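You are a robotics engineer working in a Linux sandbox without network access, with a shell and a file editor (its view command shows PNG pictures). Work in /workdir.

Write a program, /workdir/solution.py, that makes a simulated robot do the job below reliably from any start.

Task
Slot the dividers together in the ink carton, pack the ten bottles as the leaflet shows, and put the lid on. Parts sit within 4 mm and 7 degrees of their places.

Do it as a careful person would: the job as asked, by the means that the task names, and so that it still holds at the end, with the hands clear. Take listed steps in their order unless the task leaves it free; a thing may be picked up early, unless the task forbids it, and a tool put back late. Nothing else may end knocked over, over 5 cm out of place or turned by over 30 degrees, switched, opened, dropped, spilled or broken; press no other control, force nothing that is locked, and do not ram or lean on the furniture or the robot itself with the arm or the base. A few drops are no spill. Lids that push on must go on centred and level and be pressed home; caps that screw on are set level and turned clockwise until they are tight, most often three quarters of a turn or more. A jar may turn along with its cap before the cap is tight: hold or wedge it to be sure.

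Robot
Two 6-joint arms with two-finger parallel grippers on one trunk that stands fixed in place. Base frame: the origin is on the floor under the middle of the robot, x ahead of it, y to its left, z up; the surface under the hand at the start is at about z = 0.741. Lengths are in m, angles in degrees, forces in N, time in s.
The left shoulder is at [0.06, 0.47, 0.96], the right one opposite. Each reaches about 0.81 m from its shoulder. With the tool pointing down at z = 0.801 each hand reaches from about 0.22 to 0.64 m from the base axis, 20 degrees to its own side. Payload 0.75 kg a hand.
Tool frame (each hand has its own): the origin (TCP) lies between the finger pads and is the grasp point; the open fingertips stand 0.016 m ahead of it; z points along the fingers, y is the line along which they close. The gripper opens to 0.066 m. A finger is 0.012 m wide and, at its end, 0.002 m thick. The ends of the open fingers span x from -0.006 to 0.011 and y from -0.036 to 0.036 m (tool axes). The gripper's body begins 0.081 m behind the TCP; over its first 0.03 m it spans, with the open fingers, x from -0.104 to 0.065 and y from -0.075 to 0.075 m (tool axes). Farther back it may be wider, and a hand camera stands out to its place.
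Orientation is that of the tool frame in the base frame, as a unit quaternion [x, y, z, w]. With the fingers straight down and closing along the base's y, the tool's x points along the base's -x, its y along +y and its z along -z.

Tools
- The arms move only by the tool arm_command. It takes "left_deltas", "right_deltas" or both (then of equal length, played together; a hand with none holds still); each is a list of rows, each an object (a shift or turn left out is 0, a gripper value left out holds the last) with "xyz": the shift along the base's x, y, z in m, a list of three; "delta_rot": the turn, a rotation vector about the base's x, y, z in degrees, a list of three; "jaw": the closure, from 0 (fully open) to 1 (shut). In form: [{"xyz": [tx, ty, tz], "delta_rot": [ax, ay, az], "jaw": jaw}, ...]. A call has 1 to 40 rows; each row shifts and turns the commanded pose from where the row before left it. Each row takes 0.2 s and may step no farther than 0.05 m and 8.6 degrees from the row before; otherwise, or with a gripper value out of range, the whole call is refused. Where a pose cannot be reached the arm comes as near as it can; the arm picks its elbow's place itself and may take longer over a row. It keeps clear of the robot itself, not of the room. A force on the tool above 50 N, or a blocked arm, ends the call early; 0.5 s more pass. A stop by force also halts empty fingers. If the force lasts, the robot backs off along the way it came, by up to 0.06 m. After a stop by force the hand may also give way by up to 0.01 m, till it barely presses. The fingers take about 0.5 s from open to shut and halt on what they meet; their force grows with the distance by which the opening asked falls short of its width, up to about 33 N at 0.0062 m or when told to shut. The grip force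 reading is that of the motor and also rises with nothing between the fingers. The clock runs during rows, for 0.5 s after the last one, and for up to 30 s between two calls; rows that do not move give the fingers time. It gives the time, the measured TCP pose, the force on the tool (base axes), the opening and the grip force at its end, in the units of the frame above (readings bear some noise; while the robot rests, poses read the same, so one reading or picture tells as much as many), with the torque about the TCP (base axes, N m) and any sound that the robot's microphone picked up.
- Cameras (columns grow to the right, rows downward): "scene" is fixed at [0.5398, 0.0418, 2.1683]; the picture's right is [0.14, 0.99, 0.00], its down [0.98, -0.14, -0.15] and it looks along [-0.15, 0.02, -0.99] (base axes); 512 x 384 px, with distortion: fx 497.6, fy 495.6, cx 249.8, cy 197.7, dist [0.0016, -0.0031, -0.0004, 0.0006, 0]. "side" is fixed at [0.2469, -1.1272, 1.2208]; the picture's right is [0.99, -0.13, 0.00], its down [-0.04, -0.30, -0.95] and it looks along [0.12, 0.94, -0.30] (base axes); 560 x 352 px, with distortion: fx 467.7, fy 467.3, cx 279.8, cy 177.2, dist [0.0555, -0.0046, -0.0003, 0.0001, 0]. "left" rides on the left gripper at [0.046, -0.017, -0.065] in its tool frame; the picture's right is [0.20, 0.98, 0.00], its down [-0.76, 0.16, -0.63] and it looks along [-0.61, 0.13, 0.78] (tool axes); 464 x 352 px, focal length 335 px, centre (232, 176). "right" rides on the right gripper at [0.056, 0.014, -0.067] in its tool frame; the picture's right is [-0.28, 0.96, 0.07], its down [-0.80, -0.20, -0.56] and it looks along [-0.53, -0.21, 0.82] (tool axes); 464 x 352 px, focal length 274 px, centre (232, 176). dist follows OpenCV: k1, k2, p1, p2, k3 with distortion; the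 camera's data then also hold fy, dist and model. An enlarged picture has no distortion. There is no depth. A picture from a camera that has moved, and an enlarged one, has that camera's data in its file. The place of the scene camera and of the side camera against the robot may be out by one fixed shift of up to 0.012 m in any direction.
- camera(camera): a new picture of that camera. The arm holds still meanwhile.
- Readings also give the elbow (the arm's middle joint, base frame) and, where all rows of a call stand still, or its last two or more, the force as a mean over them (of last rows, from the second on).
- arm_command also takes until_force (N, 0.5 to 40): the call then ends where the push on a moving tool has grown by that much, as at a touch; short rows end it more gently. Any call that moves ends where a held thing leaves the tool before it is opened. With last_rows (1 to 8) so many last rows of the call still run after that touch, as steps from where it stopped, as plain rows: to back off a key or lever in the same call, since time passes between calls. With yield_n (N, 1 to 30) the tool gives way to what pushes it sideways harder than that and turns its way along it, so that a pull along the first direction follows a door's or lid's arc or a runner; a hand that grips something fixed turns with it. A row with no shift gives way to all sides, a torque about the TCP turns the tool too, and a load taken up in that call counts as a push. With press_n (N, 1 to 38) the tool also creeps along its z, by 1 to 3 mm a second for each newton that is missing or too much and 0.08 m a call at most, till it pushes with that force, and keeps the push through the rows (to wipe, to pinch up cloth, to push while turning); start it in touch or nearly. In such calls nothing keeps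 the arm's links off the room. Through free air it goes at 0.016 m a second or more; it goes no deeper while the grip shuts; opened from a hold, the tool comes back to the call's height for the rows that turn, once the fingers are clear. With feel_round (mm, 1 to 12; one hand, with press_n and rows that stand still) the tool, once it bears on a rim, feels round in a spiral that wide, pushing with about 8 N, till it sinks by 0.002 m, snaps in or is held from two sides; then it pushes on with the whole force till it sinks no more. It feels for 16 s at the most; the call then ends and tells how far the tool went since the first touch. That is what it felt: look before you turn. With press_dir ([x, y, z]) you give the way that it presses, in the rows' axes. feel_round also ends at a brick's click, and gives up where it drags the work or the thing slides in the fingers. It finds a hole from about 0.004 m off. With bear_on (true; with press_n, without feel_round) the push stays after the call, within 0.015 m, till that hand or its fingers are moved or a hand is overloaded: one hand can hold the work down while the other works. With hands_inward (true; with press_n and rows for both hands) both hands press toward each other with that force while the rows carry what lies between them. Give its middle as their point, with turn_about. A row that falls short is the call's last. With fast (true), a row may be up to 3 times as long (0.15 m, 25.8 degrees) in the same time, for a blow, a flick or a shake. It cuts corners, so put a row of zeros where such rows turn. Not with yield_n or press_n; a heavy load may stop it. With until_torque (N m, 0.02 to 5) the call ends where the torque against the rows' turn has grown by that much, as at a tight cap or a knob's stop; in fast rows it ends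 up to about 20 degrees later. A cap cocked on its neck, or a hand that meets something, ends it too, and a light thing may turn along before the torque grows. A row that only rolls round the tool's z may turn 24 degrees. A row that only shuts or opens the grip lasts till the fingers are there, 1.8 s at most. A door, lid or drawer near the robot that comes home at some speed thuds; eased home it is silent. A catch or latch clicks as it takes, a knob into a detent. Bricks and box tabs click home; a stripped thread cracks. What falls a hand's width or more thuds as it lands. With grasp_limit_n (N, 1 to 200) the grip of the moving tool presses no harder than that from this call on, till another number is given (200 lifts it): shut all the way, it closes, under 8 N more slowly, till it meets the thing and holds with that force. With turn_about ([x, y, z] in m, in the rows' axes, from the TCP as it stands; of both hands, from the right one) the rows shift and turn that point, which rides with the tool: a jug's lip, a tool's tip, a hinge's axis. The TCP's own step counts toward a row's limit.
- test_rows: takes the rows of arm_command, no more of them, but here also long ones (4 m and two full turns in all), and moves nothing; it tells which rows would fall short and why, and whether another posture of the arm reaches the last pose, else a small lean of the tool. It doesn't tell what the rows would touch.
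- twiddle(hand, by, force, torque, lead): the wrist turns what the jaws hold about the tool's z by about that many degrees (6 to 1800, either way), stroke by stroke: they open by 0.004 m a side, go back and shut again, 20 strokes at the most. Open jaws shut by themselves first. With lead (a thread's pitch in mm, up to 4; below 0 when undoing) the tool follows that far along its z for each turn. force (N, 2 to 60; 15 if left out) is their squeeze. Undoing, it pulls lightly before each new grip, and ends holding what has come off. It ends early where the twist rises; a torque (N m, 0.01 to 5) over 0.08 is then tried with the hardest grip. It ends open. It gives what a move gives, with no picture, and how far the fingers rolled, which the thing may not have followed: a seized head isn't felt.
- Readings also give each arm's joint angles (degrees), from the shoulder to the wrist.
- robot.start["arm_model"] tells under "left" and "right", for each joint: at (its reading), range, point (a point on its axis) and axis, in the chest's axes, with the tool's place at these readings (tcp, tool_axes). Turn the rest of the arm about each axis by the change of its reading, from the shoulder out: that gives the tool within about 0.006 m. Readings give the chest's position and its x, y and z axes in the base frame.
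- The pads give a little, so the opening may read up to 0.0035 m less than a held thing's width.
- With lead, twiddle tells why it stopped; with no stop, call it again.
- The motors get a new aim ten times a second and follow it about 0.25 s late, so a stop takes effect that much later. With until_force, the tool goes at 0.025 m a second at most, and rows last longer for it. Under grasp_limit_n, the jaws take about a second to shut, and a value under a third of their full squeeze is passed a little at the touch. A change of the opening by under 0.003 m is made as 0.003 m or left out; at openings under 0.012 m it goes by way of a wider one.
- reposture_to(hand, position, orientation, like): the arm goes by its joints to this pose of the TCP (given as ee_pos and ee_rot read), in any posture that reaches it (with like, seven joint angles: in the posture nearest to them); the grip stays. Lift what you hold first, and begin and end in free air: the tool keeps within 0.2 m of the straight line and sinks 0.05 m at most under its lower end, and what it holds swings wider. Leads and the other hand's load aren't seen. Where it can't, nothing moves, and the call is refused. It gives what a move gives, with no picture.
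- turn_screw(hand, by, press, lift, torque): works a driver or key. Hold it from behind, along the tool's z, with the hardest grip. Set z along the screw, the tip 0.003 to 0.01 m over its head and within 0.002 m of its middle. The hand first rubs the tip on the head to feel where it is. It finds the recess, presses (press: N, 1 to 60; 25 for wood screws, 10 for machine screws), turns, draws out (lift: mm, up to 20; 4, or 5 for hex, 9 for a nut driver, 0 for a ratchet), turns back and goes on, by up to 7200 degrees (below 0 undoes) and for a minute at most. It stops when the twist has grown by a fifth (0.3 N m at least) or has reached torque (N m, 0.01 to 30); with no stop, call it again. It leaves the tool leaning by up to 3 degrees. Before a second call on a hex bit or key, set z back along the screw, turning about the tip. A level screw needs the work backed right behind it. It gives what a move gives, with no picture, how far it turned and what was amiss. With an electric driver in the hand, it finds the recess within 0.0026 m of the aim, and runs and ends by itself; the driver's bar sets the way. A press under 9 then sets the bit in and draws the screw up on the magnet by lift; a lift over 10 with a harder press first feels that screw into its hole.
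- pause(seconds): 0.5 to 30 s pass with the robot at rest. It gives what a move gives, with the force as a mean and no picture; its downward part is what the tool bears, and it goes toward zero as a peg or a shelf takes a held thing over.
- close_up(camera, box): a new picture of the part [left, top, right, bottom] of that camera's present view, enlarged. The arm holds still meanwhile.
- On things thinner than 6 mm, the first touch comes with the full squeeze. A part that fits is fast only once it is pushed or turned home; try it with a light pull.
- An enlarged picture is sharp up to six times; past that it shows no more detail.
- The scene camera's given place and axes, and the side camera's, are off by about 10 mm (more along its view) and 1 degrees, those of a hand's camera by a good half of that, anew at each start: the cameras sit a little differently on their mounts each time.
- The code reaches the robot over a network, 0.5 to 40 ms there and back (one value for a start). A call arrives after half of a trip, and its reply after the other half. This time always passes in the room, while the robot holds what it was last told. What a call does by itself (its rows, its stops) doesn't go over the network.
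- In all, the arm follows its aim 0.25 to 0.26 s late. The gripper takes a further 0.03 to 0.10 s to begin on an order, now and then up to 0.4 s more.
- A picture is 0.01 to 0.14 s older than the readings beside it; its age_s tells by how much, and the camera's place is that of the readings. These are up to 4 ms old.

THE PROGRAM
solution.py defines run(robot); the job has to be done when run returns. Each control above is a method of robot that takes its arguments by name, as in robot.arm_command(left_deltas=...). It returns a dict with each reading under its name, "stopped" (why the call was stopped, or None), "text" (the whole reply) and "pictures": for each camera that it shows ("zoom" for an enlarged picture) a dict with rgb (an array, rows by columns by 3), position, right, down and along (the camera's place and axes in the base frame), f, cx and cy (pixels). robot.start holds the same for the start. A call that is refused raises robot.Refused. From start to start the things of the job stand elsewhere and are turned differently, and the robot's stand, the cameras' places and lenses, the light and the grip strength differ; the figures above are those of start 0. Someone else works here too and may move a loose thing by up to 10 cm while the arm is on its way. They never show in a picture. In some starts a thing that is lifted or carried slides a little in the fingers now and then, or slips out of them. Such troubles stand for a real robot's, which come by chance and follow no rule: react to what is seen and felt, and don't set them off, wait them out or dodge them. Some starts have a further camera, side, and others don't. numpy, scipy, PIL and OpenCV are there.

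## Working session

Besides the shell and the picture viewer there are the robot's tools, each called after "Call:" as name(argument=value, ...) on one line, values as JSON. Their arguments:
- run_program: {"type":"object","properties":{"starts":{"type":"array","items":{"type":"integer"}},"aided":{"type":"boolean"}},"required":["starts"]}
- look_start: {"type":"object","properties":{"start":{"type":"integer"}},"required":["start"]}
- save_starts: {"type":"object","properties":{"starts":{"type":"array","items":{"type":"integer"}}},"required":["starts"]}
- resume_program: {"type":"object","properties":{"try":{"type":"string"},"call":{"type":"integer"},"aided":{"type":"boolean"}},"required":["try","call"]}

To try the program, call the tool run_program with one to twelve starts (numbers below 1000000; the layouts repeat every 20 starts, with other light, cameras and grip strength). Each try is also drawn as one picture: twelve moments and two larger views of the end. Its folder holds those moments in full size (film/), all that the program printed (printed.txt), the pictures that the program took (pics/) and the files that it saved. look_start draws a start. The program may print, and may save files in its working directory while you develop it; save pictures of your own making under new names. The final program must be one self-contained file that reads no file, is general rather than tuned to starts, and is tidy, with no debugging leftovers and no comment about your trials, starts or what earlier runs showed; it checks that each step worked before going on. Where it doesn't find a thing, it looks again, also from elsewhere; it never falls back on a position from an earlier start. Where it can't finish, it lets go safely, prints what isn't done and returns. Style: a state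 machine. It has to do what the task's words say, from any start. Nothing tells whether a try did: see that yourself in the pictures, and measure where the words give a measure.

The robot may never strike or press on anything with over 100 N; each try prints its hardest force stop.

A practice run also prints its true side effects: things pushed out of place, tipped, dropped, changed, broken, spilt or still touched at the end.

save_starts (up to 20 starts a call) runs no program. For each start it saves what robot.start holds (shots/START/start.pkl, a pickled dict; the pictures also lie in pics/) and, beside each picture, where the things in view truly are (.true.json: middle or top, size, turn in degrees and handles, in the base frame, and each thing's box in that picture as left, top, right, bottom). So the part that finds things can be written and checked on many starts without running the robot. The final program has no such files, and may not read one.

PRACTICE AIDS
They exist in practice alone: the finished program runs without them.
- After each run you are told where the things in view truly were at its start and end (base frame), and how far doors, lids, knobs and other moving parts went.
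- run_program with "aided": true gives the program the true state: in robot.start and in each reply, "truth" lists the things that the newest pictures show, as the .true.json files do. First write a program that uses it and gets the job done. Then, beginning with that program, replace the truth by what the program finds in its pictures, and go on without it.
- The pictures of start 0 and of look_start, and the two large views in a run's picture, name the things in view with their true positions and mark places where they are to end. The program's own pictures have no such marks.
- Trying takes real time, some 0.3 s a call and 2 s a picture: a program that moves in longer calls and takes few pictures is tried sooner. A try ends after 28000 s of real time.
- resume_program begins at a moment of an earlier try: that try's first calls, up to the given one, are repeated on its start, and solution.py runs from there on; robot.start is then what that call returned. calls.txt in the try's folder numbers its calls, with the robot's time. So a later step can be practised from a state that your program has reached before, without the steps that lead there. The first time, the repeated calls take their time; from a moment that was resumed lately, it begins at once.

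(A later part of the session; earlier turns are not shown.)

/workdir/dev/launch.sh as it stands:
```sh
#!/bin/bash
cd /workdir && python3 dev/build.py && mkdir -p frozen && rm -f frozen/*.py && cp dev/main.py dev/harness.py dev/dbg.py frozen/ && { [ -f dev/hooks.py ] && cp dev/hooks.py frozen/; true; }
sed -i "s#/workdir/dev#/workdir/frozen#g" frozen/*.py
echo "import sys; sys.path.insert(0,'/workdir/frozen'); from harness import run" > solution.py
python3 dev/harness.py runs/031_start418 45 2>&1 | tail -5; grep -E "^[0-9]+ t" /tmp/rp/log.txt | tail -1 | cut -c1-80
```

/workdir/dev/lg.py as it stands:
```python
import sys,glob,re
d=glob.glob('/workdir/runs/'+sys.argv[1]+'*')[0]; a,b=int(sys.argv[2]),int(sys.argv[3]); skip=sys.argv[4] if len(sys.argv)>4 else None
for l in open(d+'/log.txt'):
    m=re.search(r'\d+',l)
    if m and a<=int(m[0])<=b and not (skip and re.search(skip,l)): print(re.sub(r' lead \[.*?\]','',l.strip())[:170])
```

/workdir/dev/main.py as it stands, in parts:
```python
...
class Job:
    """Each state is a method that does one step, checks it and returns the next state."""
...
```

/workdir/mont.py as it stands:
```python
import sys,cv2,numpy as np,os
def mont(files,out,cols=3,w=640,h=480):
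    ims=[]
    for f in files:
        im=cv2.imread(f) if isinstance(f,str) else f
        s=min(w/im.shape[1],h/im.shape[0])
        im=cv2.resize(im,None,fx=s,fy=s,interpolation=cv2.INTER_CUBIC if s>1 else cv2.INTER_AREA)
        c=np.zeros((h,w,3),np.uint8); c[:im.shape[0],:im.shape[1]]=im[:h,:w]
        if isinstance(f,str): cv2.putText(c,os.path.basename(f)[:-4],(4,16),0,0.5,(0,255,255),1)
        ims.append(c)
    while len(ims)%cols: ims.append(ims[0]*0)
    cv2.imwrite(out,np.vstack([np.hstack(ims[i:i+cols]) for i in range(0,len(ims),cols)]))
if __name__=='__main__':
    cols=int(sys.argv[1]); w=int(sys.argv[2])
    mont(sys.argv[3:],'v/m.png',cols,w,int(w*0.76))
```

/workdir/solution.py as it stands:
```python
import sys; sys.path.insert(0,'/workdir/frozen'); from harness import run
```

```bash
cd /workdir && cp -r src src_040 && cp dev/main.py solution.py && python3 -c "import solution" && cat dev/endoff.py
```

```text
"""endoff.py < text: per line 'start: cx cy yaw | 5 x (x y yaw) | 10 x (x y)' in mm"""
import sys,numpy as np
np.set_printoptions(precision=1,suppress=True,linewidth=200)
for l in sys.stdin:
    if ':' not in l: continue
    n,r=l.split(':'); c,d,b=[np.array(x.split(),float) for x in r.split('|')]; d=d.reshape(-1,3); b=b.reshape(-1,2)
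    a=np.radians(c[2]); R=np.array([[np.cos(a),np.sin(a)],[-np.sin(a),np.cos(a)]])
    D=(d[:,:2]-c[:2])@R.T; B=(b-c[:2])@R.T; k=np.floor(D[1:,0]/43)+.5; p=k@D[1:,0]/(k@k)
    D[1:,0]-=k*p; kb=np.round(B[:,0]/p); B[:,0]-=kb*p; cells={(x,y>0) for x,y in zip(kb,B[:,1])}; B[:,1]-=np.sign(B[:,1])*21.8*p/43.35
    print(n,'pitch %.1f'%p,'cells',len(cells),'div %.1f'%np.hypot(*D.T).max(),'yaw',(d[:,2]-c[2]+45)%90-45,'bottles',np.sort(np.hypot(*B.T))[::-1][:5],B[np.hypot(*B.T).argmax()])
```

Call:
run_program(starts=[804,806,809,810,813,814,816,817,818,819,820,821])

```text
start 804: the program ran to its end; ended at 941 s after 689 calls; force stops 0; side effects: none; picture: runs/040_start804/film.png
truly, at the start (base frame, m): ink carton middle [0.466, 0.138, 0.761], turned 83.0 degrees; long divider middle [0.372, 0.425, 0.765], turned -98.0 degrees; short divider middle [0.237, 0.447, 0.765], turned -99.0 degrees; short divider middle [0.271, 0.441, 0.765], turned 81.0 degrees; short divider middle [0.304, 0.436, 0.765], turned 81.0 degrees; short divider middle [0.338, 0.431, 0.765], turned 81.0 degrees; ink bottle middle [0.285, 0.203, 0.771], turned 129.0 degrees; ink bottle middle [0.589, -0.183, 0.771], turned 160.0 degrees; ink bottle middle [0.425, -0.05, 0.771], turned 33.0 degrees; ink bottle middle [0.491, -0.237, 0.771], turned -37.0 degrees; ink bottle middle [0.505, -0.186, 0.771], turned 60.0 degrees; ink bottle middle [0.327, 0.089, 0.771], turned -109.0 degrees; ink bottle middle [0.404, -0.371, 0.771], turned 117.0 degrees; ink bottle middle [0.378, -0.204, 0.771], turned 103.0 degrees; ink bottle middle [0.319, -0.038, 0.771], turned -171.0 degrees; ink bottle middle [0.527, -0.047, 0.771], turned 86.0 degrees
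truly, at the end (base frame, m): ink carton middle [0.341, 0.005, 0.761], turned -150.0 degrees; long divider middle [0.342, 0.005, 0.762], turned 30.0 degrees; short divider middle [0.324, -0.006, 0.762], turned 120.0 degrees; short divider middle [0.36, 0.015, 0.762], turned 121.0 degrees; short divider middle [0.288, -0.027, 0.762], turned 120.0 degrees; short divider middle [0.395, 0.036, 0.762], turned 120.0 degrees; ink bottle middle [0.403, 0.065, 0.775], turned 149.0 degrees; ink bottle middle [0.368, 0.044, 0.775], turned -161.0 degrees; ink bottle middle [0.333, 0.023, 0.775], turned 54.0 degrees; ink bottle middle [0.294, 0.0, 0.775], turned 4.0 degrees; ink bottle middle [0.317, -0.033, 0.775], turned 99.0 degrees; ink bottle middle [0.424, 0.029, 0.775], turned -68.0 degrees; ink bottle middle [0.389, 0.009, 0.775], turned 177.0 degrees; ink bottle middle [0.352, -0.013, 0.775], turned 75.0 degrees; ink bottle middle [0.259, -0.018, 0.775], turned -165.0 degrees; ink bottle middle [0.28, -0.054, 0.775], turned 116.0 degrees
Setback: the right arm stopped: stopped in row 4 (right hand): the held thing left the tool; the commanded pose is now the measured one.
The carton is packed and its lid is on.

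start 806: the program ran to its end; ended at 631 s after 418 calls; force stops 0; side effects: none; picture: runs/040_start806/film.png
truly, at the start (base frame, m): ink carton middle [0.437, 0.095, 0.766], turned 130.0 degrees; long divider middle [0.469, 0.339, 0.771], turned 100.0 degrees; short divider middle [0.338, 0.315, 0.771], turned 100.0 degrees; short divider middle [0.371, 0.321, 0.771], turned 100.0 degrees; short divider middle [0.404, 0.327, 0.771], turned 100.0 degrees; short divider middle [0.437, 0.333, 0.771], turned 100.0 degrees; ink bottle middle [0.39, -0.395, 0.776], turned 27.0 degrees; ink bottle middle [0.568, 0.079, 0.776], turned 12.0 degrees; ink bottle middle [0.598, -0.14, 0.776], turned 155.0 degrees; ink bottle middle [0.303, -0.357, 0.776], turned -35.0 degrees; ink bottle middle [0.643, -0.043, 0.776], turned -110.0 degrees; ink bottle middle [0.365, -0.141, 0.776], turned 174.0 degrees; ink bottle middle [0.416, -0.279, 0.776], turned 171.0 degrees; ink bottle middle [0.573, -0.343, 0.776], turned -89.0 degrees; ink bottle middle [0.537, -0.136, 0.776], turned -166.0 degrees; ink bottle middle [0.526, -0.057, 0.776], turned -144.0 degrees
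truly, at the end (base frame, m): ink carton middle [0.348, 0.044, 0.766], turned 91.0 degrees; long divider middle [0.369, 0.045, 0.761], turned 91.0 degrees; short divider middle [0.337, 0.315, 0.771], turned 100.0 degrees; short divider middle [0.37, 0.321, 0.771], turned 100.0 degrees; short divider middle [0.403, 0.327, 0.771], turned 100.0 degrees; short divider middle [0.435, 0.333, 0.771], turned 100.0 degrees; ink bottle middle [0.39, -0.395, 0.776], turned 27.0 degrees; ink bottle middle [0.568, 0.079, 0.776], turned 12.0 degrees; ink bottle middle [0.598, -0.14, 0.776], turned 155.0 degrees; ink bottle middle [0.303, -0.357, 0.776], turned -35.0 degrees; ink bottle middle [0.643, -0.043, 0.776], turned -110.0 degrees; ink bottle middle [0.365, -0.141, 0.776], turned 174.0 degrees; ink bottle middle [0.416, -0.279, 0.776], turned 171.0 degrees; ink bottle middle [0.573, -0.343, 0.776], turned -89.0 degrees; ink bottle middle [0.537, -0.136, 0.776], turned -166.0 degrees; ink bottle middle [0.526, -0.057, 0.776], turned -144.0 degrees
Setback: the long divider is not where it should be.
Setback: not found: long divider.
Setback: not found: long divider.
Setback: not found: long divider.
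Setback: not found: long divider.
Setback: not found: long divider.
Setback: not found: long divider.
Setback: not found: long divider.
Setback: not found: long divider.
Setback: not found: long divider.
Not done, not in place: long divider, short divider, short divider, short divider, short divider, blue bottle, red bottle, red bottle, red bottle, red bottle, black bottle, black bottle, blue bottle, blue bottle, blue bottle, lid.

start 809: the program ran to its end; ended at 891 s after 621 calls; force stops 0; side effects: none; picture: runs/040_start809/film.png
truly, at the start (base frame, m): ink carton middle [0.401, 0.13, 0.767], turned -6.0 degrees; long divider middle [0.467, 0.289, 0.772], turned 78.0 degrees; short divider middle [0.333, 0.316, 0.772], turned 79.0 degrees; short divider middle [0.366, 0.309, 0.772], turned 79.0 degrees; short divider middle [0.4, 0.302, 0.772], turned 79.0 degrees; short divider middle [0.433, 0.296, 0.772], turned 79.0 degrees; ink bottle middle [0.318, -0.184, 0.777], turned 2.0 degrees; ink bottle middle [0.268, -0.272, 0.777], turned -175.0 degrees; ink bottle middle [0.551, 0.083, 0.777], turned 23.0 degrees; ink bottle middle [0.321, -0.054, 0.777], turned 152.0 degrees; ink bottle middle [0.486, -0.279, 0.777], turned 44.0 degrees; ink bottle middle [0.257, -0.14, 0.777], turned 69.0 degrees; ink bottle middle [0.427, -0.144, 0.777], turned -149.0 degrees; ink bottle middle [0.414, 0.017, 0.777], turned 34.0 degrees; ink bottle middle [0.259, -0.219, 0.777], turned 87.0 degrees; ink bottle middle [0.263, 0.018, 0.777], turned 5.0 degrees
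truly, at the end (base frame, m): ink carton middle [0.296, 0.039, 0.767], turned -90.0 degrees; long divider middle [0.296, 0.039, 0.768], turned 90.0 degrees; short divider middle [0.296, 0.061, 0.768], turned -180.0 degrees; short divider middle [0.296, 0.019, 0.768], turned 180.0 degrees; short divider middle [0.296, 0.102, 0.768], turned 179.0 degrees; short divider middle [0.296, -0.024, 0.768], turned 180.0 degrees; ink bottle middle [0.276, 0.083, 0.781], turned -8.0 degrees; ink bottle middle [0.318, 0.081, 0.781], turned 135.0 degrees; ink bottle middle [0.277, 0.039, 0.781], turned 14.0 degrees; ink bottle middle [0.276, -0.001, 0.781], turned 132.0 degrees; ink bottle middle [0.318, -0.002, 0.781], turned 64.0 degrees; ink bottle middle [0.318, 0.122, 0.781], turned 9.0 degrees; ink bottle middle [0.275, 0.125, 0.781], turned -159.0 degrees; ink bottle middle [0.319, 0.039, 0.781], turned 33.0 degrees; ink bottle middle [0.275, -0.046, 0.781], turned 87.0 degrees; ink bottle middle [0.317, -0.043, 0.781], turned -5.0 degrees
The carton is packed and its lid is on.

start 810: the program ran to its end; ended at 972 s after 671 calls; force stops 0; side effects: none; picture: runs/040_start810/film.png
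truly, at the start (base frame, m): ink carton middle [0.504, 0.229, 0.762], turned 127.0 degrees; long divider middle [0.406, 0.444, 0.767], turned 95.0 degrees; short divider middle [0.268, 0.431, 0.767], turned 95.0 degrees; short divider middle [0.302, 0.434, 0.767], turned 95.0 degrees; short divider middle [0.337, 0.438, 0.767], turned 95.0 degrees; short divider middle [0.371, 0.441, 0.767], turned 95.0 degrees; ink bottle middle [0.339, 0.046, 0.773], turned -148.0 degrees; ink bottle middle [0.362, -0.138, 0.773], turned 91.0 degrees; ink bottle middle [0.406, -0.264, 0.773], turned -127.0 degrees; ink bottle middle [0.576, -0.01, 0.773], turned 153.0 degrees; ink bottle middle [0.415, 0.039, 0.773], turned -154.0 degrees; ink bottle middle [0.522, -0.321, 0.773], turned -117.0 degrees; ink bottle middle [0.439, -0.206, 0.773], turned -111.0 degrees; ink bottle middle [0.484, -0.103, 0.773], turned 149.0 degrees; ink bottle middle [0.495, 0.069, 0.773], turned -75.0 degrees; ink bottle middle [0.345, -0.01, 0.773], turned -62.0 degrees
truly, at the end (base frame, m): ink carton middle [0.297, 0.045, 0.762], turned 91.0 degrees; long divider middle [0.297, 0.045, 0.763], turned 91.0 degrees; short divider middle [0.297, 0.066, 0.763], turned -179.0 degrees; short divider middle [0.298, 0.024, 0.763], turned 179.0 degrees; short divider middle [0.298, -0.018, 0.763], turned -179.0 degrees; short divider middle [0.296, 0.109, 0.763], turned 1.0 degrees; ink bottle middle [0.318, 0.129, 0.777], turned -145.0 degrees; ink bottle middle [0.318, 0.088, 0.777], turned 73.0 degrees; ink bottle middle [0.277, 0.046, 0.777], turned -117.0 degrees; ink bottle middle [0.276, -0.039, 0.777], turned -96.0 degrees; ink bottle middle [0.32, 0.003, 0.777], turned -144.0 degrees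; ink bottle middle [0.275, 0.129, 0.777], turned -117.0 degrees; ink bottle middle [0.276, 0.088, 0.777], turned -111.0 degrees; ink bottle middle [0.318, 0.045, 0.777], turned 158.0 degrees; ink bottle middle [0.32, -0.04, 0.777], turned -74.0 degrees; ink bottle middle [0.277, 0.004, 0.777], turned -72.0 degrees
The carton is packed and its lid is on.

start 813: the program ran to its end; ended at 887 s after 615 calls; force stops 0; side effects: none; picture: runs/040_start813/film.png
truly, at the start (base frame, m): ink carton middle [0.392, 0.036, 0.78], turned -97.0 degrees; long divider middle [0.337, 0.302, 0.785], turned 78.0 degrees; short divider middle [0.197, 0.332, 0.785], turned 78.0 degrees; short divider middle [0.232, 0.325, 0.785], turned 78.0 degrees; short divider middle [0.267, 0.317, 0.785], turned 78.0 degrees; short divider middle [0.302, 0.31, 0.785], turned 78.0 degrees; ink bottle middle [0.351, -0.208, 0.791], turned 98.0 degrees; ink bottle middle [0.366, -0.4, 0.791], turned -11.0 degrees; ink bottle middle [0.54, -0.043, 0.791], turned -41.0 degrees; ink bottle middle [0.436, -0.159, 0.791], turned 4.0 degrees; ink bottle middle [0.463, -0.324, 0.791], turned 136.0 degrees; ink bottle middle [0.287, -0.267, 0.791], turned -45.0 degrees; ink bottle middle [0.407, -0.246, 0.791], turned -79.0 degrees; ink bottle middle [0.264, -0.008, 0.791], turned 32.0 degrees; ink bottle middle [0.455, -0.556, 0.791], turned 171.0 degrees; ink bottle middle [0.532, -0.204, 0.791], turned -142.0 degrees
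truly, at the end (base frame, m): ink carton middle [0.331, 0.017, 0.78], turned -150.0 degrees; long divider middle [0.33, 0.016, 0.781], turned -150.0 degrees; short divider middle [0.349, 0.027, 0.781], turned 118.0 degrees; short divider middle [0.311, 0.005, 0.781], turned 120.0 degrees; short divider middle [0.273, -0.016, 0.781], turned 120.0 degrees; short divider middle [0.387, 0.049, 0.781], turned 120.0 degrees; ink bottle middle [0.397, 0.08, 0.795], turned -171.0 degrees; ink bottle middle [0.38, 0.018, 0.795], turned 59.0 degrees; ink bottle middle [0.319, 0.037, 0.795], turned 8.0 degrees; ink bottle middle [0.303, -0.026, 0.795], turned 43.0 degrees; ink bottle middle [0.281, 0.013, 0.795], turned -174.0 degrees; ink bottle middle [0.357, 0.057, 0.795], turned -5.0 degrees; ink bottle middle [0.417, 0.04, 0.795], turned -19.0 degrees; ink bottle middle [0.341, -0.003, 0.795], turned 73.0 degrees; ink bottle middle [0.265, -0.046, 0.795], turned -110.0 degrees; ink bottle middle [0.243, -0.007, 0.795], turned -102.0 degrees
The carton is packed and its lid is on.

start 814: the program ran to its end; ended at 775 s after 570 calls; force stops 0; side effects: none; picture: runs/040_start814/film.png
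truly, at the start (base frame, m): ink carton middle [0.446, 0.028, 0.768], turned -85.0 degrees; long divider middle [0.403, 0.359, 0.773], turned 123.0 degrees; short divider middle [0.288, 0.285, 0.773], turned 123.0 degrees; short divider middle [0.317, 0.303, 0.773], turned 123.0 degrees; short divider middle [0.346, 0.322, 0.773], turned 123.0 degrees; short divider middle [0.374, 0.34, 0.773], turned 123.0 degrees; ink bottle middle [0.447, -0.169, 0.779], turned -138.0 degrees; ink bottle middle [0.297, -0.385, 0.779], turned 131.0 degrees; ink bottle middle [0.464, -0.328, 0.779], turned 54.0 degrees; ink bottle middle [0.393, -0.15, 0.779], turned -86.0 degrees; ink bottle middle [0.29, -0.03, 0.779], turned 24.0 degrees; ink bottle middle [0.587, -0.121, 0.779], turned -98.0 degrees; ink bottle middle [0.304, 0.165, 0.779], turned 136.0 degrees; ink bottle middle [0.341, -0.258, 0.779], turned -59.0 degrees; ink bottle middle [0.51, -0.241, 0.779], turned 174.0 degrees; ink bottle middle [0.554, 0.051, 0.779], turned 70.0 degrees
truly, at the end (base frame, m): ink carton middle [0.365, 0.021, 0.768], turned -150.0 degrees; long divider middle [0.365, 0.021, 0.769], turned -150.0 degrees; short divider middle [0.383, 0.031, 0.769], turned 120.0 degrees; short divider middle [0.311, -0.011, 0.769], turned 120.0 degrees; short divider middle [0.347, 0.01, 0.769], turned 120.0 degrees; short divider middle [0.419, 0.052, 0.769], turned 120.0 degrees; ink bottle middle [0.412, 0.023, 0.782], turned -88.0 degrees; ink bottle middle [0.39, 0.06, 0.782], turned -89.0 degrees; ink bottle middle [0.377, 0.002, 0.782], turned 113.0 degrees; ink bottle middle [0.318, 0.019, 0.782], turned -56.0 degrees; ink bottle middle [0.283, -0.002, 0.782], turned 25.0 degrees;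 ink bottle middle [0.449, 0.044, 0.782], turned -58.0 degrees; ink bottle middle [0.427, 0.08, 0.782], turned 146.0 degrees; ink bottle middle [0.354, 0.038, 0.782], turned -9.0 degrees; ink bottle middle [0.34, -0.018, 0.782], turned -126.0 degrees; ink bottle middle [0.304, -0.041, 0.782], turned 50.0 degrees
The carton is packed and its lid is on.

start 816: the program ran to its end; ended at 948 s after 699 calls; force stops 0; side effects: none; picture: runs/040_start816/film.png
truly, at the start (base frame, m): ink carton middle [0.42, 0.185, 0.76], turned -62.0 degrees; long divider middle [0.419, 0.459, 0.765], turned 69.0 degrees; short divider middle [0.293, 0.509, 0.765], turned 69.0 degrees; short divider middle [0.324, 0.496, 0.765], turned 69.0 degrees; short divider middle [0.356, 0.484, 0.765], turned 69.0 degrees; short divider middle [0.387, 0.472, 0.765], turned 69.0 degrees; ink bottle middle [0.34, -0.346, 0.77], turned -152.0 degrees; ink bottle middle [0.389, -0.062, 0.77], turned -93.0 degrees; ink bottle middle [0.284, -0.112, 0.77], turned -12.0 degrees; ink bottle middle [0.392, -0.174, 0.77], turned -5.0 degrees; ink bottle middle [0.512, -0.016, 0.77], turned -55.0 degrees; ink bottle middle [0.612, -0.122, 0.77], turned -159.0 degrees; ink bottle middle [0.314, 0.052, 0.77], turned 23.0 degrees; ink bottle middle [0.337, -0.073, 0.77], turned -121.0 degrees; ink bottle middle [0.526, -0.175, 0.77], turned -35.0 degrees; ink bottle middle [0.489, -0.358, 0.77], turned 139.0 degrees
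truly, at the end (base frame, m): ink carton middle [0.371, 0.022, 0.76], turned 28.0 degrees; long divider middle [0.372, 0.023, 0.761], turned 28.0 degrees; short divider middle [0.39, 0.033, 0.761], turned -61.0 degrees; short divider middle [0.353, 0.013, 0.761], turned -62.0 degrees; short divider middle [0.317, -0.006, 0.761], turned -56.0 degrees; short divider middle [0.426, 0.053, 0.761], turned -60.0 degrees; ink bottle middle [0.419, 0.026, 0.774], turned -174.0 degrees; ink bottle middle [0.452, 0.045, 0.774], turned -55.0 degrees; ink bottle middle [0.381, 0.006, 0.774], turned 7.0 degrees; ink bottle middle [0.289, 0.002, 0.774], turned 13.0 degrees; ink bottle middle [0.309, -0.037, 0.774], turned -113.0 degrees; ink bottle middle [0.397, 0.06, 0.774], turned -110.0 degrees; ink bottle middle [0.435, 0.079, 0.774], turned 42.0 degrees; ink bottle middle [0.362, 0.042, 0.774], turned -113.0 degrees; ink bottle middle [0.327, 0.023, 0.774], turned 3.0 degrees; ink bottle middle [0.346, -0.014, 0.774], turned -162.0 degrees
Setback: the blue bottle does not sit right.
The carton is packed and its lid is on.

start 817: the program ran to its end; ended at 862 s after 606 calls; force stops 0; side effects: none; picture: runs/040_start817/film.png
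truly, at the start (base frame, m): ink carton middle [0.517, 0.184, 0.771], turned 14.0 degrees; long divider middle [0.421, 0.426, 0.776], turned 67.0 degrees; short divider middle [0.298, 0.477, 0.776], turned 67.0 degrees; short divider middle [0.329, 0.464, 0.776], turned 67.0 degrees; short divider middle [0.36, 0.451, 0.776], turned -113.0 degrees; short divider middle [0.39, 0.438, 0.776], turned 67.0 degrees; ink bottle middle [0.429, -0.368, 0.782], turned 173.0 degrees; ink bottle middle [0.494, -0.112, 0.782], turned 128.0 degrees; ink bottle middle [0.473, -0.183, 0.782], turned 27.0 degrees; ink bottle middle [0.423, 0.002, 0.782], turned 84.0 degrees; ink bottle middle [0.34, -0.026, 0.782], turned -63.0 degrees; ink bottle middle [0.277, -0.356, 0.782], turned 75.0 degrees; ink bottle middle [0.584, -0.254, 0.782], turned 147.0 degrees; ink bottle middle [0.302, -0.197, 0.782], turned -129.0 degrees; ink bottle middle [0.293, -0.094, 0.782], turned -167.0 degrees; ink bottle middle [0.383, -0.408, 0.782], turned -28.0 degrees
truly, at the end (base frame, m): ink carton middle [0.313, 0.059, 0.771], turned -90.0 degrees; long divider middle [0.313, 0.059, 0.772], turned -90.0 degrees; short divider middle [0.313, 0.039, 0.772], turned -180.0 degrees; short divider middle [0.313, 0.079, 0.772], turned 0.0 degrees; short divider middle [0.312, -0.002, 0.772], turned -179.0 degrees; short divider middle [0.313, 0.121, 0.772], turned 0.0 degrees; ink bottle middle [0.293, 0.101, 0.785], turned -116.0 degrees; ink bottle middle [0.335, 0.142, 0.785], turned -145.0 degrees; ink bottle middle [0.334, 0.059, 0.785], turned 47.0 degrees; ink bottle middle [0.335, -0.023, 0.785], turned 84.0 degrees; ink bottle middle [0.293, 0.018, 0.785], turned -82.0 degrees;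 ink bottle middle [0.334, 0.101, 0.785], turned -25.0 degrees; ink bottle middle [0.293, 0.142, 0.785], turned -162.0 degrees; ink bottle middle [0.291, 0.059, 0.785], turned -140.0 degrees; ink bottle middle [0.335, 0.02, 0.785], turned -178.0 degrees; ink bottle middle [0.293, -0.022, 0.785], turned 12.0 degrees
Setback: the right arm stopped: stopped in row 3 (right hand): the held thing left the tool; the commanded pose is now the measured one.
The carton is packed and its lid is on.

start 818: the program ran to its end; ended at 965 s after 686 calls; force stops 0; side effects: none; picture: runs/040_start818/film.png
truly, at the start (base frame, m): ink carton middle [0.462, 0.215, 0.778], turned -73.0 degrees; long divider middle [0.441, 0.466, 0.783], turned 121.0 degrees; short divider middle [0.322, 0.391, 0.783], turned 122.0 degrees; short divider middle [0.352, 0.41, 0.783], turned 122.0 degrees; short divider middle [0.381, 0.428, 0.783], turned 122.0 degrees; short divider middle [0.411, 0.447, 0.783], turned 122.0 degrees; ink bottle middle [0.331, -0.086, 0.789], turned -48.0 degrees; ink bottle middle [0.302, 0.232, 0.789], turned -126.0 degrees; ink bottle middle [0.583, -0.044, 0.789], turned -49.0 degrees; ink bottle middle [0.312, 0.106, 0.789], turned 112.0 degrees; ink bottle middle [0.428, -0.337, 0.789], turned 9.0 degrees; ink bottle middle [0.463, -0.123, 0.789], turned 88.0 degrees; ink bottle middle [0.546, 0.063, 0.789], turned -49.0 degrees; ink bottle middle [0.541, 0.235, 0.789], turned -15.0 degrees; ink bottle middle [0.369, -0.204, 0.789], turned 130.0 degrees; ink bottle middle [0.325, 0.025, 0.789], turned -98.0 degrees
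truly, at the end (base frame, m): ink carton middle [0.313, 0.04, 0.778], turned 90.0 degrees; long divider middle [0.314, 0.039, 0.779], turned 91.0 degrees; short divider middle [0.314, 0.061, 0.779], turned 179.0 degrees; short divider middle [0.314, -0.026, 0.779], turned -178.0 degrees; short divider middle [0.314, 0.018, 0.779], turned 179.0 degrees; short divider middle [0.314, 0.104, 0.779], turned -180.0 degrees; ink bottle middle [0.292, 0.084, 0.793], turned -78.0 degrees; ink bottle middle [0.336, 0.125, 0.793], turned -136.0 degrees; ink bottle middle [0.293, 0.041, 0.793], turned -48.0 degrees; ink bottle middle [0.294, -0.006, 0.793], turned 123.0 degrees; ink bottle middle [0.293, -0.047, 0.793], turned 39.0 degrees; ink bottle middle [0.293, 0.126, 0.793], turned 85.0 degrees; ink bottle middle [0.334, 0.082, 0.793], turned 22.0 degrees; ink bottle middle [0.336, 0.037, 0.793], turned -34.0 degrees; ink bottle middle [0.336, -0.004, 0.793], turned 140.0 degrees; ink bottle middle [0.337, -0.045, 0.793], turned -114.0 degrees
Setback: the right arm stopped: stopped in row 3 (right hand): the held thing left the tool; the commanded pose is now the measured one.
The carton is packed and its lid is on.

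start 819: the program ran to its end; ended at 866 s after 613 calls; force stops 0; side effects: none; picture: runs/040_start819/film.png
truly, at the start (base frame, m): ink carton middle [0.547, 0.117, 0.766], turned 8.0 degrees; long divider middle [0.511, 0.364, 0.771], turned 77.0 degrees; short divider middle [0.377, 0.394, 0.771], turned 77.0 degrees; short divider middle [0.411, 0.387, 0.771], turned 77.0 degrees; short divider middle [0.444, 0.379, 0.771], turned 77.0 degrees; short divider middle [0.478, 0.372, 0.771], turned 76.0 degrees; ink bottle middle [0.555, -0.079, 0.776], turned 124.0 degrees; ink bottle middle [0.641, -0.075, 0.776], turned 69.0 degrees; ink bottle middle [0.388, 0.004, 0.776], turned -42.0 degrees; ink bottle middle [0.361, -0.382, 0.776], turned 7.0 degrees; ink bottle middle [0.571, -0.24, 0.776], turned -18.0 degrees; ink bottle middle [0.405, -0.233, 0.776], turned -13.0 degrees; ink bottle middle [0.631, -0.365, 0.776], turned -171.0 degrees; ink bottle middle [0.419, -0.106, 0.776], turned 54.0 degrees; ink bottle middle [0.517, -0.143, 0.776], turned -163.0 degrees; ink bottle middle [0.504, -0.23, 0.776], turned -112.0 degrees
truly, at the end (base frame, m): ink carton middle [0.355, 0.052, 0.766], turned -88.0 degrees; long divider middle [0.355, 0.052, 0.767], turned 92.0 degrees; short divider middle [0.355, 0.073, 0.767], turned -177.0 degrees; short divider middle [0.356, 0.032, 0.767], turned -178.0 degrees; short divider middle [0.357, -0.011, 0.767], turned -178.0 degrees; short divider middle [0.353, 0.116, 0.767], turned -178.0 degrees; ink bottle middle [0.332, 0.137, 0.78], turned 155.0 degrees; ink bottle middle [0.375, 0.095, 0.78], turned 90.0 degrees; ink bottle middle [0.376, 0.053, 0.78], turned -32.0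 degrees; ink bottle middle [0.338, -0.033, 0.78], turned 47.0 degrees; ink bottle middle [0.378, 0.012, 0.78], turned 17.0 degrees; ink bottle middle [0.333, 0.094, 0.78], turned 37.0 degrees; ink bottle middle [0.374, 0.139, 0.78], turned -60.0 degrees; ink bottle middle [0.334, 0.051, 0.78], turned 55.0 degrees; ink bottle middle [0.379, -0.03, 0.78], turned -130.0 degrees; ink bottle middle [0.335, 0.01, 0.78], turned -101.0 degrees
The carton is packed and its lid is on.

start 820: the program ran to its end; ended at 829 s after 595 calls; force stops 0; side effects: none; picture: runs/040_start820/film.png
truly, at the start (base frame, m): ink carton middle [0.364, 0.112, 0.773], turned 127.0 degrees; long divider middle [0.363, 0.404, 0.778], turned 99.0 degrees; short divider middle [0.223, 0.381, 0.778], turned 99.0 degrees; short divider middle [0.256, 0.407, 0.778], turned 100.0 degrees; short divider middle [0.293, 0.392, 0.778], turned 99.0 degrees; short divider middle [0.328, 0.398, 0.778], turned 99.0 degrees; ink bottle middle [0.543, 0.066, 0.784], turned -74.0 degrees; ink bottle middle [0.256, -0.33, 0.784], turned 19.0 degrees; ink bottle middle [0.332, -0.07, 0.784], turned -103.0 degrees; ink bottle middle [0.424, -0.112, 0.784], turned -78.0 degrees; ink bottle middle [0.53, -0.238, 0.784], turned 69.0 degrees; ink bottle middle [0.437, -0.214, 0.784], turned -76.0 degrees; ink bottle middle [0.534, -0.125, 0.784], turned -100.0 degrees; ink bottle middle [0.355, -0.122, 0.784], turned -165.0 degrees; ink bottle middle [0.253, -0.25, 0.784], turned -95.0 degrees; ink bottle middle [0.382, -0.339, 0.784], turned -117.0 degrees
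truly, at the end (base frame, m): ink carton middle [0.354, 0.034, 0.773], turned -150.0 degrees; long divider middle [0.354, 0.033, 0.773], turned -150.0 degrees; short divider middle [0.372, 0.044, 0.773], turned -59.0 degrees; short divider middle [0.335, 0.022, 0.773], turned -60.0 degrees; short divider middle [0.297, 0.001, 0.773], turned 120.0 degrees; short divider middle [0.41, 0.066, 0.773], turned 121.0 degrees; ink bottle middle [0.439, 0.057, 0.787], turned -53.0 degrees; ink bottle middle [0.38, 0.075, 0.787], turned -41.0 degrees; ink bottle middle [0.343, 0.052, 0.787], turned -83.0 degrees; ink bottle middle [0.328, -0.007, 0.787], turned -48.0 degrees; ink bottle middle [0.306, 0.031, 0.787], turned 109.0 degrees; ink bottle middle [0.403, 0.038, 0.787], turned -15.0 degrees; ink bottle middle [0.418, 0.097, 0.787], turned -140.0 degrees; ink bottle middle [0.364, 0.016, 0.787], turned -133.0 degrees; ink bottle middle [0.289, -0.03, 0.787], turned -75.0 degrees; ink bottle middle [0.268, 0.008, 0.787], turned -66.0 degrees
Setback: there is nothing under the lid.
The carton is packed and its lid is on.

start 821: the program ran to its end; ended at 897 s after 643 calls; force stops 0; side effects: none; picture: runs/040_start821/film.png
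truly, at the start (base frame, m): ink carton middle [0.481, 0.105, 0.76], turned 44.0 degrees; long divider middle [0.494, 0.354, 0.765], turned -96.0 degrees; short divider middle [0.359, 0.37, 0.765], turned 84.0 degrees; short divider middle [0.393, 0.366, 0.765], turned 84.0 degrees; short divider middle [0.427, 0.362, 0.765], turned 84.0 degrees; short divider middle [0.461, 0.358, 0.765], turned 84.0 degrees; ink bottle middle [0.434, -0.041, 0.771], turned -58.0 degrees; ink bottle middle [0.467, -0.173, 0.771], turned -138.0 degrees; ink bottle middle [0.636, -0.056, 0.771], turned -37.0 degrees; ink bottle middle [0.335, 0.191, 0.771], turned -95.0 degrees; ink bottle middle [0.547, -0.412, 0.771], turned 179.0 degrees; ink bottle middle [0.341, 0.009, 0.771], turned 54.0 degrees; ink bottle middle [0.521, -0.023, 0.771], turned -75.0 degrees; ink bottle middle [0.609, -0.29, 0.771], turned 94.0 degrees; ink bottle middle [0.634, 0.219, 0.771], turned -69.0 degrees; ink bottle middle [0.394, -0.204, 0.771], turned -35.0 degrees
truly, at the end (base frame, m): ink carton middle [0.331, 0.04, 0.76], turned -88.0 degrees; long divider middle [0.331, 0.041, 0.761], turned -88.0 degrees; short divider middle [0.331, 0.061, 0.761], turned -179.0 degrees; short divider middle [0.332, 0.02, 0.761], turned -178.0 degrees; short divider middle [0.333, -0.022, 0.761], turned -180.0 degrees; short divider middle [0.33, 0.103, 0.761], turned -178.0 degrees; ink bottle middle [0.351, 0.124, 0.774], turned -57.0 degrees; ink bottle middle [0.309, 0.082, 0.774], turned -126.0 degrees; ink bottle middle [0.311, 0.04, 0.774], turned -5.0 degrees; ink bottle middle [0.354, -0.043, 0.774], turned -106.0 degrees; ink bottle middle [0.355, -0.001, 0.774], turned -139.0 degrees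; ink bottle middle [0.351, 0.084, 0.774], turned -6.0 degrees; ink bottle middle [0.306, 0.123, 0.774], turned -74.0 degrees; ink bottle middle [0.352, 0.041, 0.774], turned 126.0 degrees; ink bottle middle [0.313, -0.042, 0.774], turned -97.0 degrees; ink bottle middle [0.313, -0.002, 0.774], turned -34.0 degrees
The carton is packed and its lid is on.
```

```bash
cd /workdir && python3 dev/endoff.py <<'E'
804: 341 5 -150 | 342 5 30 324 -6 120 360 15 121 288 -27 120 395 36 120 | 403 65 368 44 333 23 294 0 317 -33 424 29 389 9 352 -13 259 -18 280 -54
809: 296 39 -90 | 296 39 90 296 61 180 296 19 180 296 102 179 296 -24 180 | 276 83 318 81 277 39 276 -1 318 -2 318 122 275 125 319 39 275 -46 317 -43
810: 297 45 91 | 297 45 91 297 66 -179 298 24 179 298 -18 -179 296 109 1 | 318 129 318 88 277 46 276 -39 320 3 275 129 276 88 318 45 320 -40 277 4
813: 331 17 -150 | 330 16 -150 349 27 118 311 5 120 273 -16 120 387 49 120 | 397 80 380 18 319 37 303 -26 281 13 357 57 417 40 341 -3 265 -46 243 -7
814: 365 21 -150 | 365 21 -150 383 31 120 311 -11 120 347 10 120 419 52 120 | 412 23 390 60 377 2 318 19 283 -2 449 44 427 80 354 38 340 -18 304 -41
816: 371 22 28 | 372 23 28 390 33 -61 353 13 -62 317 -6 -56 426 53 -60 | 419 26 452 45 381 6 289 2 309 -37 397 60 435 79 362 42 327 23 346 -14
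817: 313 59 -90 | 313 59 -90 313 39 180 313 79 0 312 -2 -179 313 121 0 | 293 101 335 142 334 59 335 -23 293 18 334 101 293 142 291 59 335 20 293 -22
818: 313 40 90 | 314 39 91 314 61 179 314 -26 -178 314 18 179 314 104 180 | 292 84 336 125 293 41 294 -6 293 -47 293 126 334 82 336 37 336 -4 337 -45
819: 355 52 -88 | 355 52 92 355 73 -177 356 32 -178 357 -11 -178 353 116 -178 | 332 137 375 95 376 53 338 -33 378 12 333 94 374 139 334 51 379 -30 335 10
820: 354 34 -150 | 354 33 -150 372 44 -59 335 22 -60 297 1 120 410 66 121 | 439 57 380 75 343 52 328 -7 306 31 403 38 418 97 364 16 289 -30 268 8
821: 331 40 -88 | 331 41 -88 331 61 -179 332 20 -178 333 -22 180 330 103 -178 | 351 124 309 82 311 40 354 -43 355 -1 351 84 306 123 352 41 313 -42 313 -2
E
sed -n 78,150p runs/040_start806/calls.txt | cut -c1-110; ls runs/040_start806/pics | sed -n 20,50p | tr '\n' ' '
```

```text
804 pitch 41.4 cells 10 div 1.2 yaw [0. 0. 1. 0. 0.] bottles [2.4 2.4 2.2 1.6 1.6] [1.8 1.7]
809 pitch 42.0 cells 10 div 1.0 yaw [ 0.  0.  0. -1.  0.] bottles [2.3 2.3 2.1 2.  2. ] [-2.   1.1]
810 pitch 42.3 cells 10 div 0.6 yaw [ 0.  0. -2.  0.  0.] bottles [1.9 1.8 1.5 1.5 1.5] [ 1.3 -1.3]
813 pitch 43.8 cells 10 div 1.5 yaw [ 0. -2.  0.  0.  0.] bottles [2.3 1.9 1.8 1.6 1.4] [2.  1.2]
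814 pitch 41.7 cells 10 div 0.8 yaw [0. 0. 0. 0. 0.] bottles [2.3 1.7 1.4 1.3 0.9] [0.5 2.2]
816 pitch 41.4 cells 10 div 1.9 yaw [0. 1. 0. 6. 2.] bottles [3.4 3.1 3.1 2.5 2.4] [2.9 1.8]
817 pitch 40.9 cells 10 div 1.1 yaw [0. 0. 0. 1. 0.] bottles [2.4 1.9 1.4 1.4 1.3] [-1.9  1.4]
818 pitch 43.3 cells 10 div 1.5 yaw [ 1. -1.  2. -1.  0.] bottles [3.9 3.2 2.7 2.  2. ] [-2.7 -2.8]
819 pitch 42.2 cells 10 div 1.1 yaw [0. 1. 0. 0. 0.] bottles [2.  1.8 1.7 1.5 1.3] [-1.8  0.8]
820 pitch 43.4 cells 10 div 1.2 yaw [0. 1. 0. 0. 1.] bottles [1.9 1.8 1.5 1.3 1.3] [1.7 0.7]
821 pitch 41.6 cells 10 div 1.3 yaw [ 0. -1.  0. -2.  0.] bottles [2.  1.9 1.8 1.6 1.5] [-0.  2.]
78 177.0 s arm_command
79 177.8 s arm_command
80 178.7 s arm_command
81 179.8 s arm_command
82 180.9 s arm_command
83 182.1 s arm_command
84 182.1 s close_up
85 183.7 s arm_command
86 183.7 s close_up
87 184.9 s arm_command
88 185.6 s arm_command
89 186.7 s arm_command
90 187.8 s arm_command
91 188.8 s arm_command
92 190.1 s arm_command
93 192.2 s arm_command
94 192.2 s close_up
95 193.5 s arm_command
96 195.2 s arm_command
97 196.3 s arm_command
98 196.3 s close_up
99 198.5 s arm_command
100 198.5 s close_up
101 204.5 s arm_command
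102 204.5 s close_up
103 205.8 s arm_command
104 211.8 s arm_command
105 211.8 s close_up
106 211.8 s close_up
107 211.9 s close_up
108 211.9 s close_up
109 211.9 s close_up
110 211.9 s close_up
111 212.0 s close_up
112 212.0 s close_up
113 212.0 s close_up
114 212.1 s close_up
115 219.6 s arm_command
116 219.6 s close_up
117 223.8 s arm_command
118 223.8 s close_up
119 226.6 s arm_command
120 226.7 s close_up
121 229.5 s arm_command
122 229.5 s close_up
123 232.0 s arm_command
124 232.0 s close_up
125 234.6 s arm_command
126 234.6 s close_up
127 239.4 s arm_command
128 242.7 s arm_command
129 242.8 s close_up
130 245.3 s arm_command
131 245.4 s close_up
132 248.0 s arm_command
133 248.0 s close_up
134 250.4 s arm_command
135 250.4 s close_up
136 252.8 s arm_command
137 252.8 s close_up
138 253.8 s arm_command
139 258.3 s arm_command
140 258.3 s close_up
141 258.4 s close_up
142 258.4 s close_up
143 258.4 s close_up
144 258.4 s close_up
145 258.5 s close_up
146 258.5 s close_up
147 258.5 s close_up
148 258.6 s close_up
149 258.6 s close_up
150 266.2 s arm_command
010_zoom.png 011_zoom.json 011_zoom.png 012_zoom.json 012_zoom.png 013_zoom.json 013_zoom.png 014_zoom.json 014_zoom.png 017_zoom.json 017_zoom.png 020_zoom.json 020_zoom.png 023_zoom.json 023_zoom.png 026_zoom.json 026_zoom.png 029_zoom.json 029_zoom.png 033_zoom.json 033_zoom.png 036_zoom.json 036_zoom.png 040_zoom.json 040_zoom.png 043_zoom.json 043_zoom.png 046_zoom.json 046_zoom.png 049_zoom.json 049_zoom.png 
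```

```bash
cd /workdir && ls runs/040_start806/pics/*.png | sed -n 28,48p | xargs -n1 basename | tr '\n' ' '; cat > dev/hooks.py <<'E'
import main
def hook(job,P):
    import harness
    f=main.Job.choose
    def choose(s):
        if sum(t.seat is not None for t in s.world.things)>=2 or s.setbacks>1: raise harness.Done
        return f(s)
    main.Job.choose=choose
    main.MOST_SETBACKS=1
E
dev/launch.sh
```

```text
058_zoom.png 062_zoom.png 081_zoom.png 083_zoom.png 092_zoom.png 095_zoom.png 099_zoom.png 106_zoom.png 108_zoom.png 117_zoom.png 122_zoom.png 124_zoom.png 126_zoom.png 130_zoom.png 131_zoom.png 132_zoom.png 133_zoom.png 134_zoom.png 135_zoom.png 136_zoom.png 137_zoom.png 2286 lines
44 t128 INSPECT>grasp 
```

Call:
run_program(starts=[806], aided=true)

```text
start 806: the program ran to its end; ended at 253 s after 140 calls; force stops 0; side effects: none; picture: runs/041_start806/film.png
truly, at the start (base frame, m): ink carton middle [0.437, 0.095, 0.766], turned 130.0 degrees; long divider middle [0.469, 0.339, 0.771], turned 100.0 degrees; short divider middle [0.338, 0.315, 0.771], turned 100.0 degrees; short divider middle [0.371, 0.321, 0.771], turned 100.0 degrees; short divider middle [0.404, 0.327, 0.771], turned 100.0 degrees; short divider middle [0.437, 0.333, 0.771], turned 100.0 degrees; ink bottle middle [0.39, -0.395, 0.776], turned 27.0 degrees; ink bottle middle [0.568, 0.079, 0.776], turned 12.0 degrees; ink bottle middle [0.598, -0.14, 0.776], turned 155.0 degrees; ink bottle middle [0.303, -0.357, 0.776], turned -35.0 degrees; ink bottle middle [0.643, -0.043, 0.776], turned -110.0 degrees; ink bottle middle [0.365, -0.141, 0.776], turned 174.0 degrees; ink bottle middle [0.416, -0.279, 0.776], turned 171.0 degrees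; ink bottle middle [0.573, -0.343, 0.776], turned -89.0 degrees; ink bottle middle [0.537, -0.136, 0.776], turned -166.0 degrees; ink bottle middle [0.526, -0.057, 0.776], turned -144.0 degrees
truly, at the end (base frame, m): ink carton middle [0.349, 0.045, 0.766], turned 91.0 degrees; long divider middle [0.349, 0.044, 0.767], turned 92.0 degrees; short divider middle [0.336, 0.316, 0.771], turned 100.0 degrees; short divider middle [0.369, 0.322, 0.771], turned 100.0 degrees; short divider middle [0.402, 0.327, 0.771], turned 100.0 degrees; short divider middle [0.347, 0.105, 0.767], turned -179.0 degrees; ink bottle middle [0.39, -0.395, 0.776], turned 27.0 degrees; ink bottle middle [0.568, 0.079, 0.776], turned 12.0 degrees; ink bottle middle [0.598, -0.14, 0.776], turned 155.0 degrees; ink bottle middle [0.303, -0.357, 0.776], turned -35.0 degrees; ink bottle middle [0.643, -0.043, 0.776], turned -110.0 degrees; ink bottle middle [0.365, -0.141, 0.776], turned 174.0 degrees; ink bottle middle [0.416, -0.279, 0.776], turned 171.0 degrees; ink bottle middle [0.573, -0.343, 0.776], turned -89.0 degrees; ink bottle middle [0.537, -0.136, 0.776], turned -166.0 degrees; ink bottle middle [0.526, -0.057, 0.776], turned -144.0 degrees
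packed 2 cpu 29
```

```bash
cd /workdir && python3 mont.py 3 460 runs/040_start806/pics/{099,106,108,117,122,124}_zoom.png; sed -n 68,98p runs/040_start806/calls.txt | tr '\n' ';'; cd dev; python3 lg.py 041_start806 70 104 'short|bottle' | cut -c1-130
```

```text
68 166.5 s arm_command;69 167.6 s arm_command;70 168.7 s arm_command;71 168.8 s close_up;72 170.1 s arm_command;73 172.9 s arm_command;74 172.9 s close_up;75 174.1 s arm_command;76 175.4 s arm_command;77 175.4 s close_up;78 177.0 s arm_command;79 177.8 s arm_command;80 178.7 s arm_command;81 179.8 s arm_command;82 180.9 s arm_command;83 182.1 s arm_command;84 182.1 s close_up;85 183.7 s arm_command;86 183.7 s close_up;87 184.9 s arm_command;88 185.6 s arm_command;89 186.7 s arm_command;90 187.8 s arm_command;91 188.8 s arm_command;92 190.1 s arm_command;93 192.2 s arm_command;94 192.2 s close_up;95 193.5 s arm_command;96 195.2 s arm_command;97 196.3 s arm_command;98 196.3 s close_up;mv 70 l [473.6 332.6 794.5] off [0.4 0.1 -0.4 0 -0.1 0.1] ++++-- gap 1.4 F [3.7 -1.7 5.5]
70 t164 GRASP>take_up
mv 71 l [473.8 332.8 815.9] off [0.6 0.3 -1 0.1 0 0.1] +--++- gap 1.4 F [-1.5 0.5 -7.7]
see 72 rack q0.70 n34 [-0.3 0 -0.1 0 0 -0.1] sd [0.3 1.5 0.3 0.1 0.1 0.3]
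mv 73 l [472 333.9 898.9] off [-1.2 1.4 -1.9 0 -0.1 0.3] +--++- gap 1.4 F [0.2 -0.3 -7]
73 t166 TAKE_UP>carry
mv 74 l [349.9 39.8 891.9] off [1.8 1.4 -1.5 0.5 0.2 -0.2] -+-++- gap 1.4 F [-9.7 13 -0.5]
74 t169 CARRY>align
see 75 long divider q0.68 n151 [0.1 0.1 -1.3 0.1 0.7 0.1] sd [0.6 0.1 1 0.1 0.8 0.2]
mv 76 l [348.4 37.8 881.9] off [0 -1.3 0 -0.1 -0.2 0] +-+--+ gap 1.4 F [10.9 -15.5 -1.6]
mv 77 l [347 39.4 863.9] off [-1.3 0.2 -0.9 -0.1 0.2 -0.1] +++--+ gap 1.4 F [1.4 -2.4 4.7]
see 78 long divider q0.69 n150 [0 0 0.1 0 0 0] sd [0.6 0.1 1 0.1 0.8 0.2]
see 78 carton q0.94 n159 [0 -0.1 -0.1 0 0 0.1] sd [1.6 0.1 0.2 0.1 0.1 0.1]
mv 79 l [348.1 38.3 852.4] off [-0.2 -0.8 -1.4 -0.1 0.1 0.1] ++++-- gap 1.4 F [1.1 -2.6 3.9]
mv 80 l [348.3 40.3 852.5] off [0 1.4 0.1 0.5 -0.1 0] +0++++ gap 1.4 F [2.6 -3.9 -0.7]
80 t174 ALIGN>lower est [-1.6 0.1 60.2 0 0.5 -17] true-est [0.4 -0.1 0.9] tilt 0
mv 81 l [348.9 40 846.2] off [0.6 -0.3 -0.3 -0.4 -0.3 -0.1] ++++-+ gap 1.4 F [-3.9 6.3 1.6]
mv 82 l [348.9 40.2 838.8] off [1 0.2 -1.4 0 0 0] ++++-+ gap 1.4 F [-1.7 1.6 3.5]
mv 83 l [349.5 38.9 827.5] off [1.9 -0.5 -0.3 -0.2 -0.1 0] ++++-+ gap 1.4 F [1.2 -1.8 4]
83 t177 LOWER>straighten est [0 1.4 35.2 0.2 0.3 -17.1] true-est [0.9 -0.3 1.9] tilt 0
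mv 84 l [348.6 38.9 824.3] off [0.1 -0.2 -3.1 0.1 -0.1 -0.1] +++--- gap 1.4 F [2.3 -2.6 3.2]
see 85 long divider q0.66 n152 [-0.1 0 0.1 0 0.1 0] sd [0.6 0.1 1 0.1 0.7 0.2]
see 85 carton q0.93 n128 [0 -0.2 0.1 0 0 0] sd [2.2 0.1 0.2 0.1 0.1 0.2]
mv 86 l [348.6 39.2 820.3] off [0 0.2 -4.2 0.3 0.1 0] ++++-- gap 1.4 F [-4 5.9 2.5]
see 87 long divider q0.76 n147 [0.1 0 0.1 0 -0.1 0] sd [0.6 0.1 0.9 0.1 0.7 0.2]
see 87 carton q0.92 n130 [0 0.4 -0.1 0 0 0.2] sd [2.6 0.1 0.2 0.1 0.1 0.1]
mv 88 l [349.1 39.2 819.7] off [-0.2 0.5 -4.8 0.3 0.2 0.1] +0++-- gap 1.4 F [1.3 -2 -1.4]
88 t181 STRAIGHTEN>lower est [-0.3 0.1 27.6 0 0.1 0.1] true-est [0.3 -0.1 1.5] tilt 1
mv 89 l [348.8 40.3 806.6] off [-0.3 1.1 -2.1 0.6 0.2 -0.1] ++++-- gap 1.4 F [-1.5 0.7 4]
mv 90 l [349.6 39.3 793.1] off [0.4 0.7 -2.5 0.7 0.2 -0.2] ++++-- gap 1.4 F [-0.5 0.2 3.8]
90 t183 LOWER>stand_up est [-0.8 0.5 1 -0.1 0.6 -0.1] true-est [0.5 -0.5 1.1] tilt 0
mv 91 l [350.6 39 793] off [1.5 0.4 -2.7 0.4 0.1 -0.2] +0++-- gap 1.4 F [4.8 -7.8 -1.5]
mv 92 l [350.9 38.9 792.8] off [1.8 0.3 -2.9 0.3 0.1 -0.2] +0++-- gap 2.4 F [4.9 -7.7 -0.5]
mv 93 l [350.8 38.7 792.6] off [1.7 0.1 -3.1 0.2 0 -0.2] +0++-- gap 14.3 F [6.4 -9.1 0.2]
see 94 carton q0.84 n103 [-0.1 0 0 0 0 0.1] sd [0.4 0.1 0.1 0.1 0.1 0.3]
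see 94 long divider q0.76 n252 [0.6 1.2 0.1 0 0 -0.1] sd [0.3 0.1 0.3 0.1 0.2 0.1]
94 t187 STAND_UP>release est [0.5 1.2 0.1 0 0 -0.1] true-est [0.5 -0.2 0] tilt 0
mv 95 l [351 38.8 792.7] off [1.9 0.3 -2.9 0.3 -0.1 -0.2] +0++-- gap 28.2 F [2.4 -2 -1.9]
mv 96 l [350.6 39.8 838.7] off [-0.2 0.6 -4 0.2 0 0] +--++- gap 28.2 F [-0.2 0.4 -6.8]
mv 97 l [350.5 39.4 862.6] off [-0.4 0.1 -0.1 0.1 0.2 0.1] +---++ gap 66 F [-0.4 0.5 -6.6]
97 t191 RELEASE>verify
see 98 carton q0.92 n377 [0 0 -0.1 0 0 -0.1] sd [0.3 0.1 0.2 0.1 0.1 0.1]
see 98 long divider q0.70 n360 [0.6 1.3 0.1 0 0 -0.1] sd [0.3 0.1 0.3 0.1 0.2 0.1]
98 t191 VERIFY>choose est [0.6 1.3 0.1 0 0 -0.1] true-est [0.4 -0.3 0.1] tilt 0
mv 99 l [220.9 678.1 1032.1] off [0.9 -1.9 2.1 0.6 -0.4 -0.5] +-+-+- gap 66 F [4.7 8.3 2.1]
mv 100 r [352 -65.6 852.8] off [0.7 0.1 -5.5 -0.1 0.4 0.3] ++-+-+ gap 66 F [-7.2 -10.2 2.7]
see 101 carton q0.95 n161 [-0.2 -0.2 -0.4 0 0 -0.1] sd [0.1 0.2 0.3 0.1 0.1 0.1]
see 101 long divider q0.78 n135 [0.1 -0.1 0.1 0 0 0] sd [0.2 0.3 0.4 0.1 0.2 0.2]
mv 102 r [350.2 -55.7 834.8] off [-0.5 -0.7 -0.9 0.2 0.3 0.1] ++-+-+ gap 27.9 F [-7.9 -9.2 2.7]
mv 103 r [351.5 -48.1 818.7] off [0.8 -0.7 -0.7 0.1 0.1 -0.2] ++-+-+ gap 27.9 F [-7.1 -10.4 3]
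mv 104 r [350 -38.3 798.6] off [-0.6 -0.2 -0.8 0 0 -0.2] ++-+-- gap 27.9 F [-8.2 -10 3.9]
```

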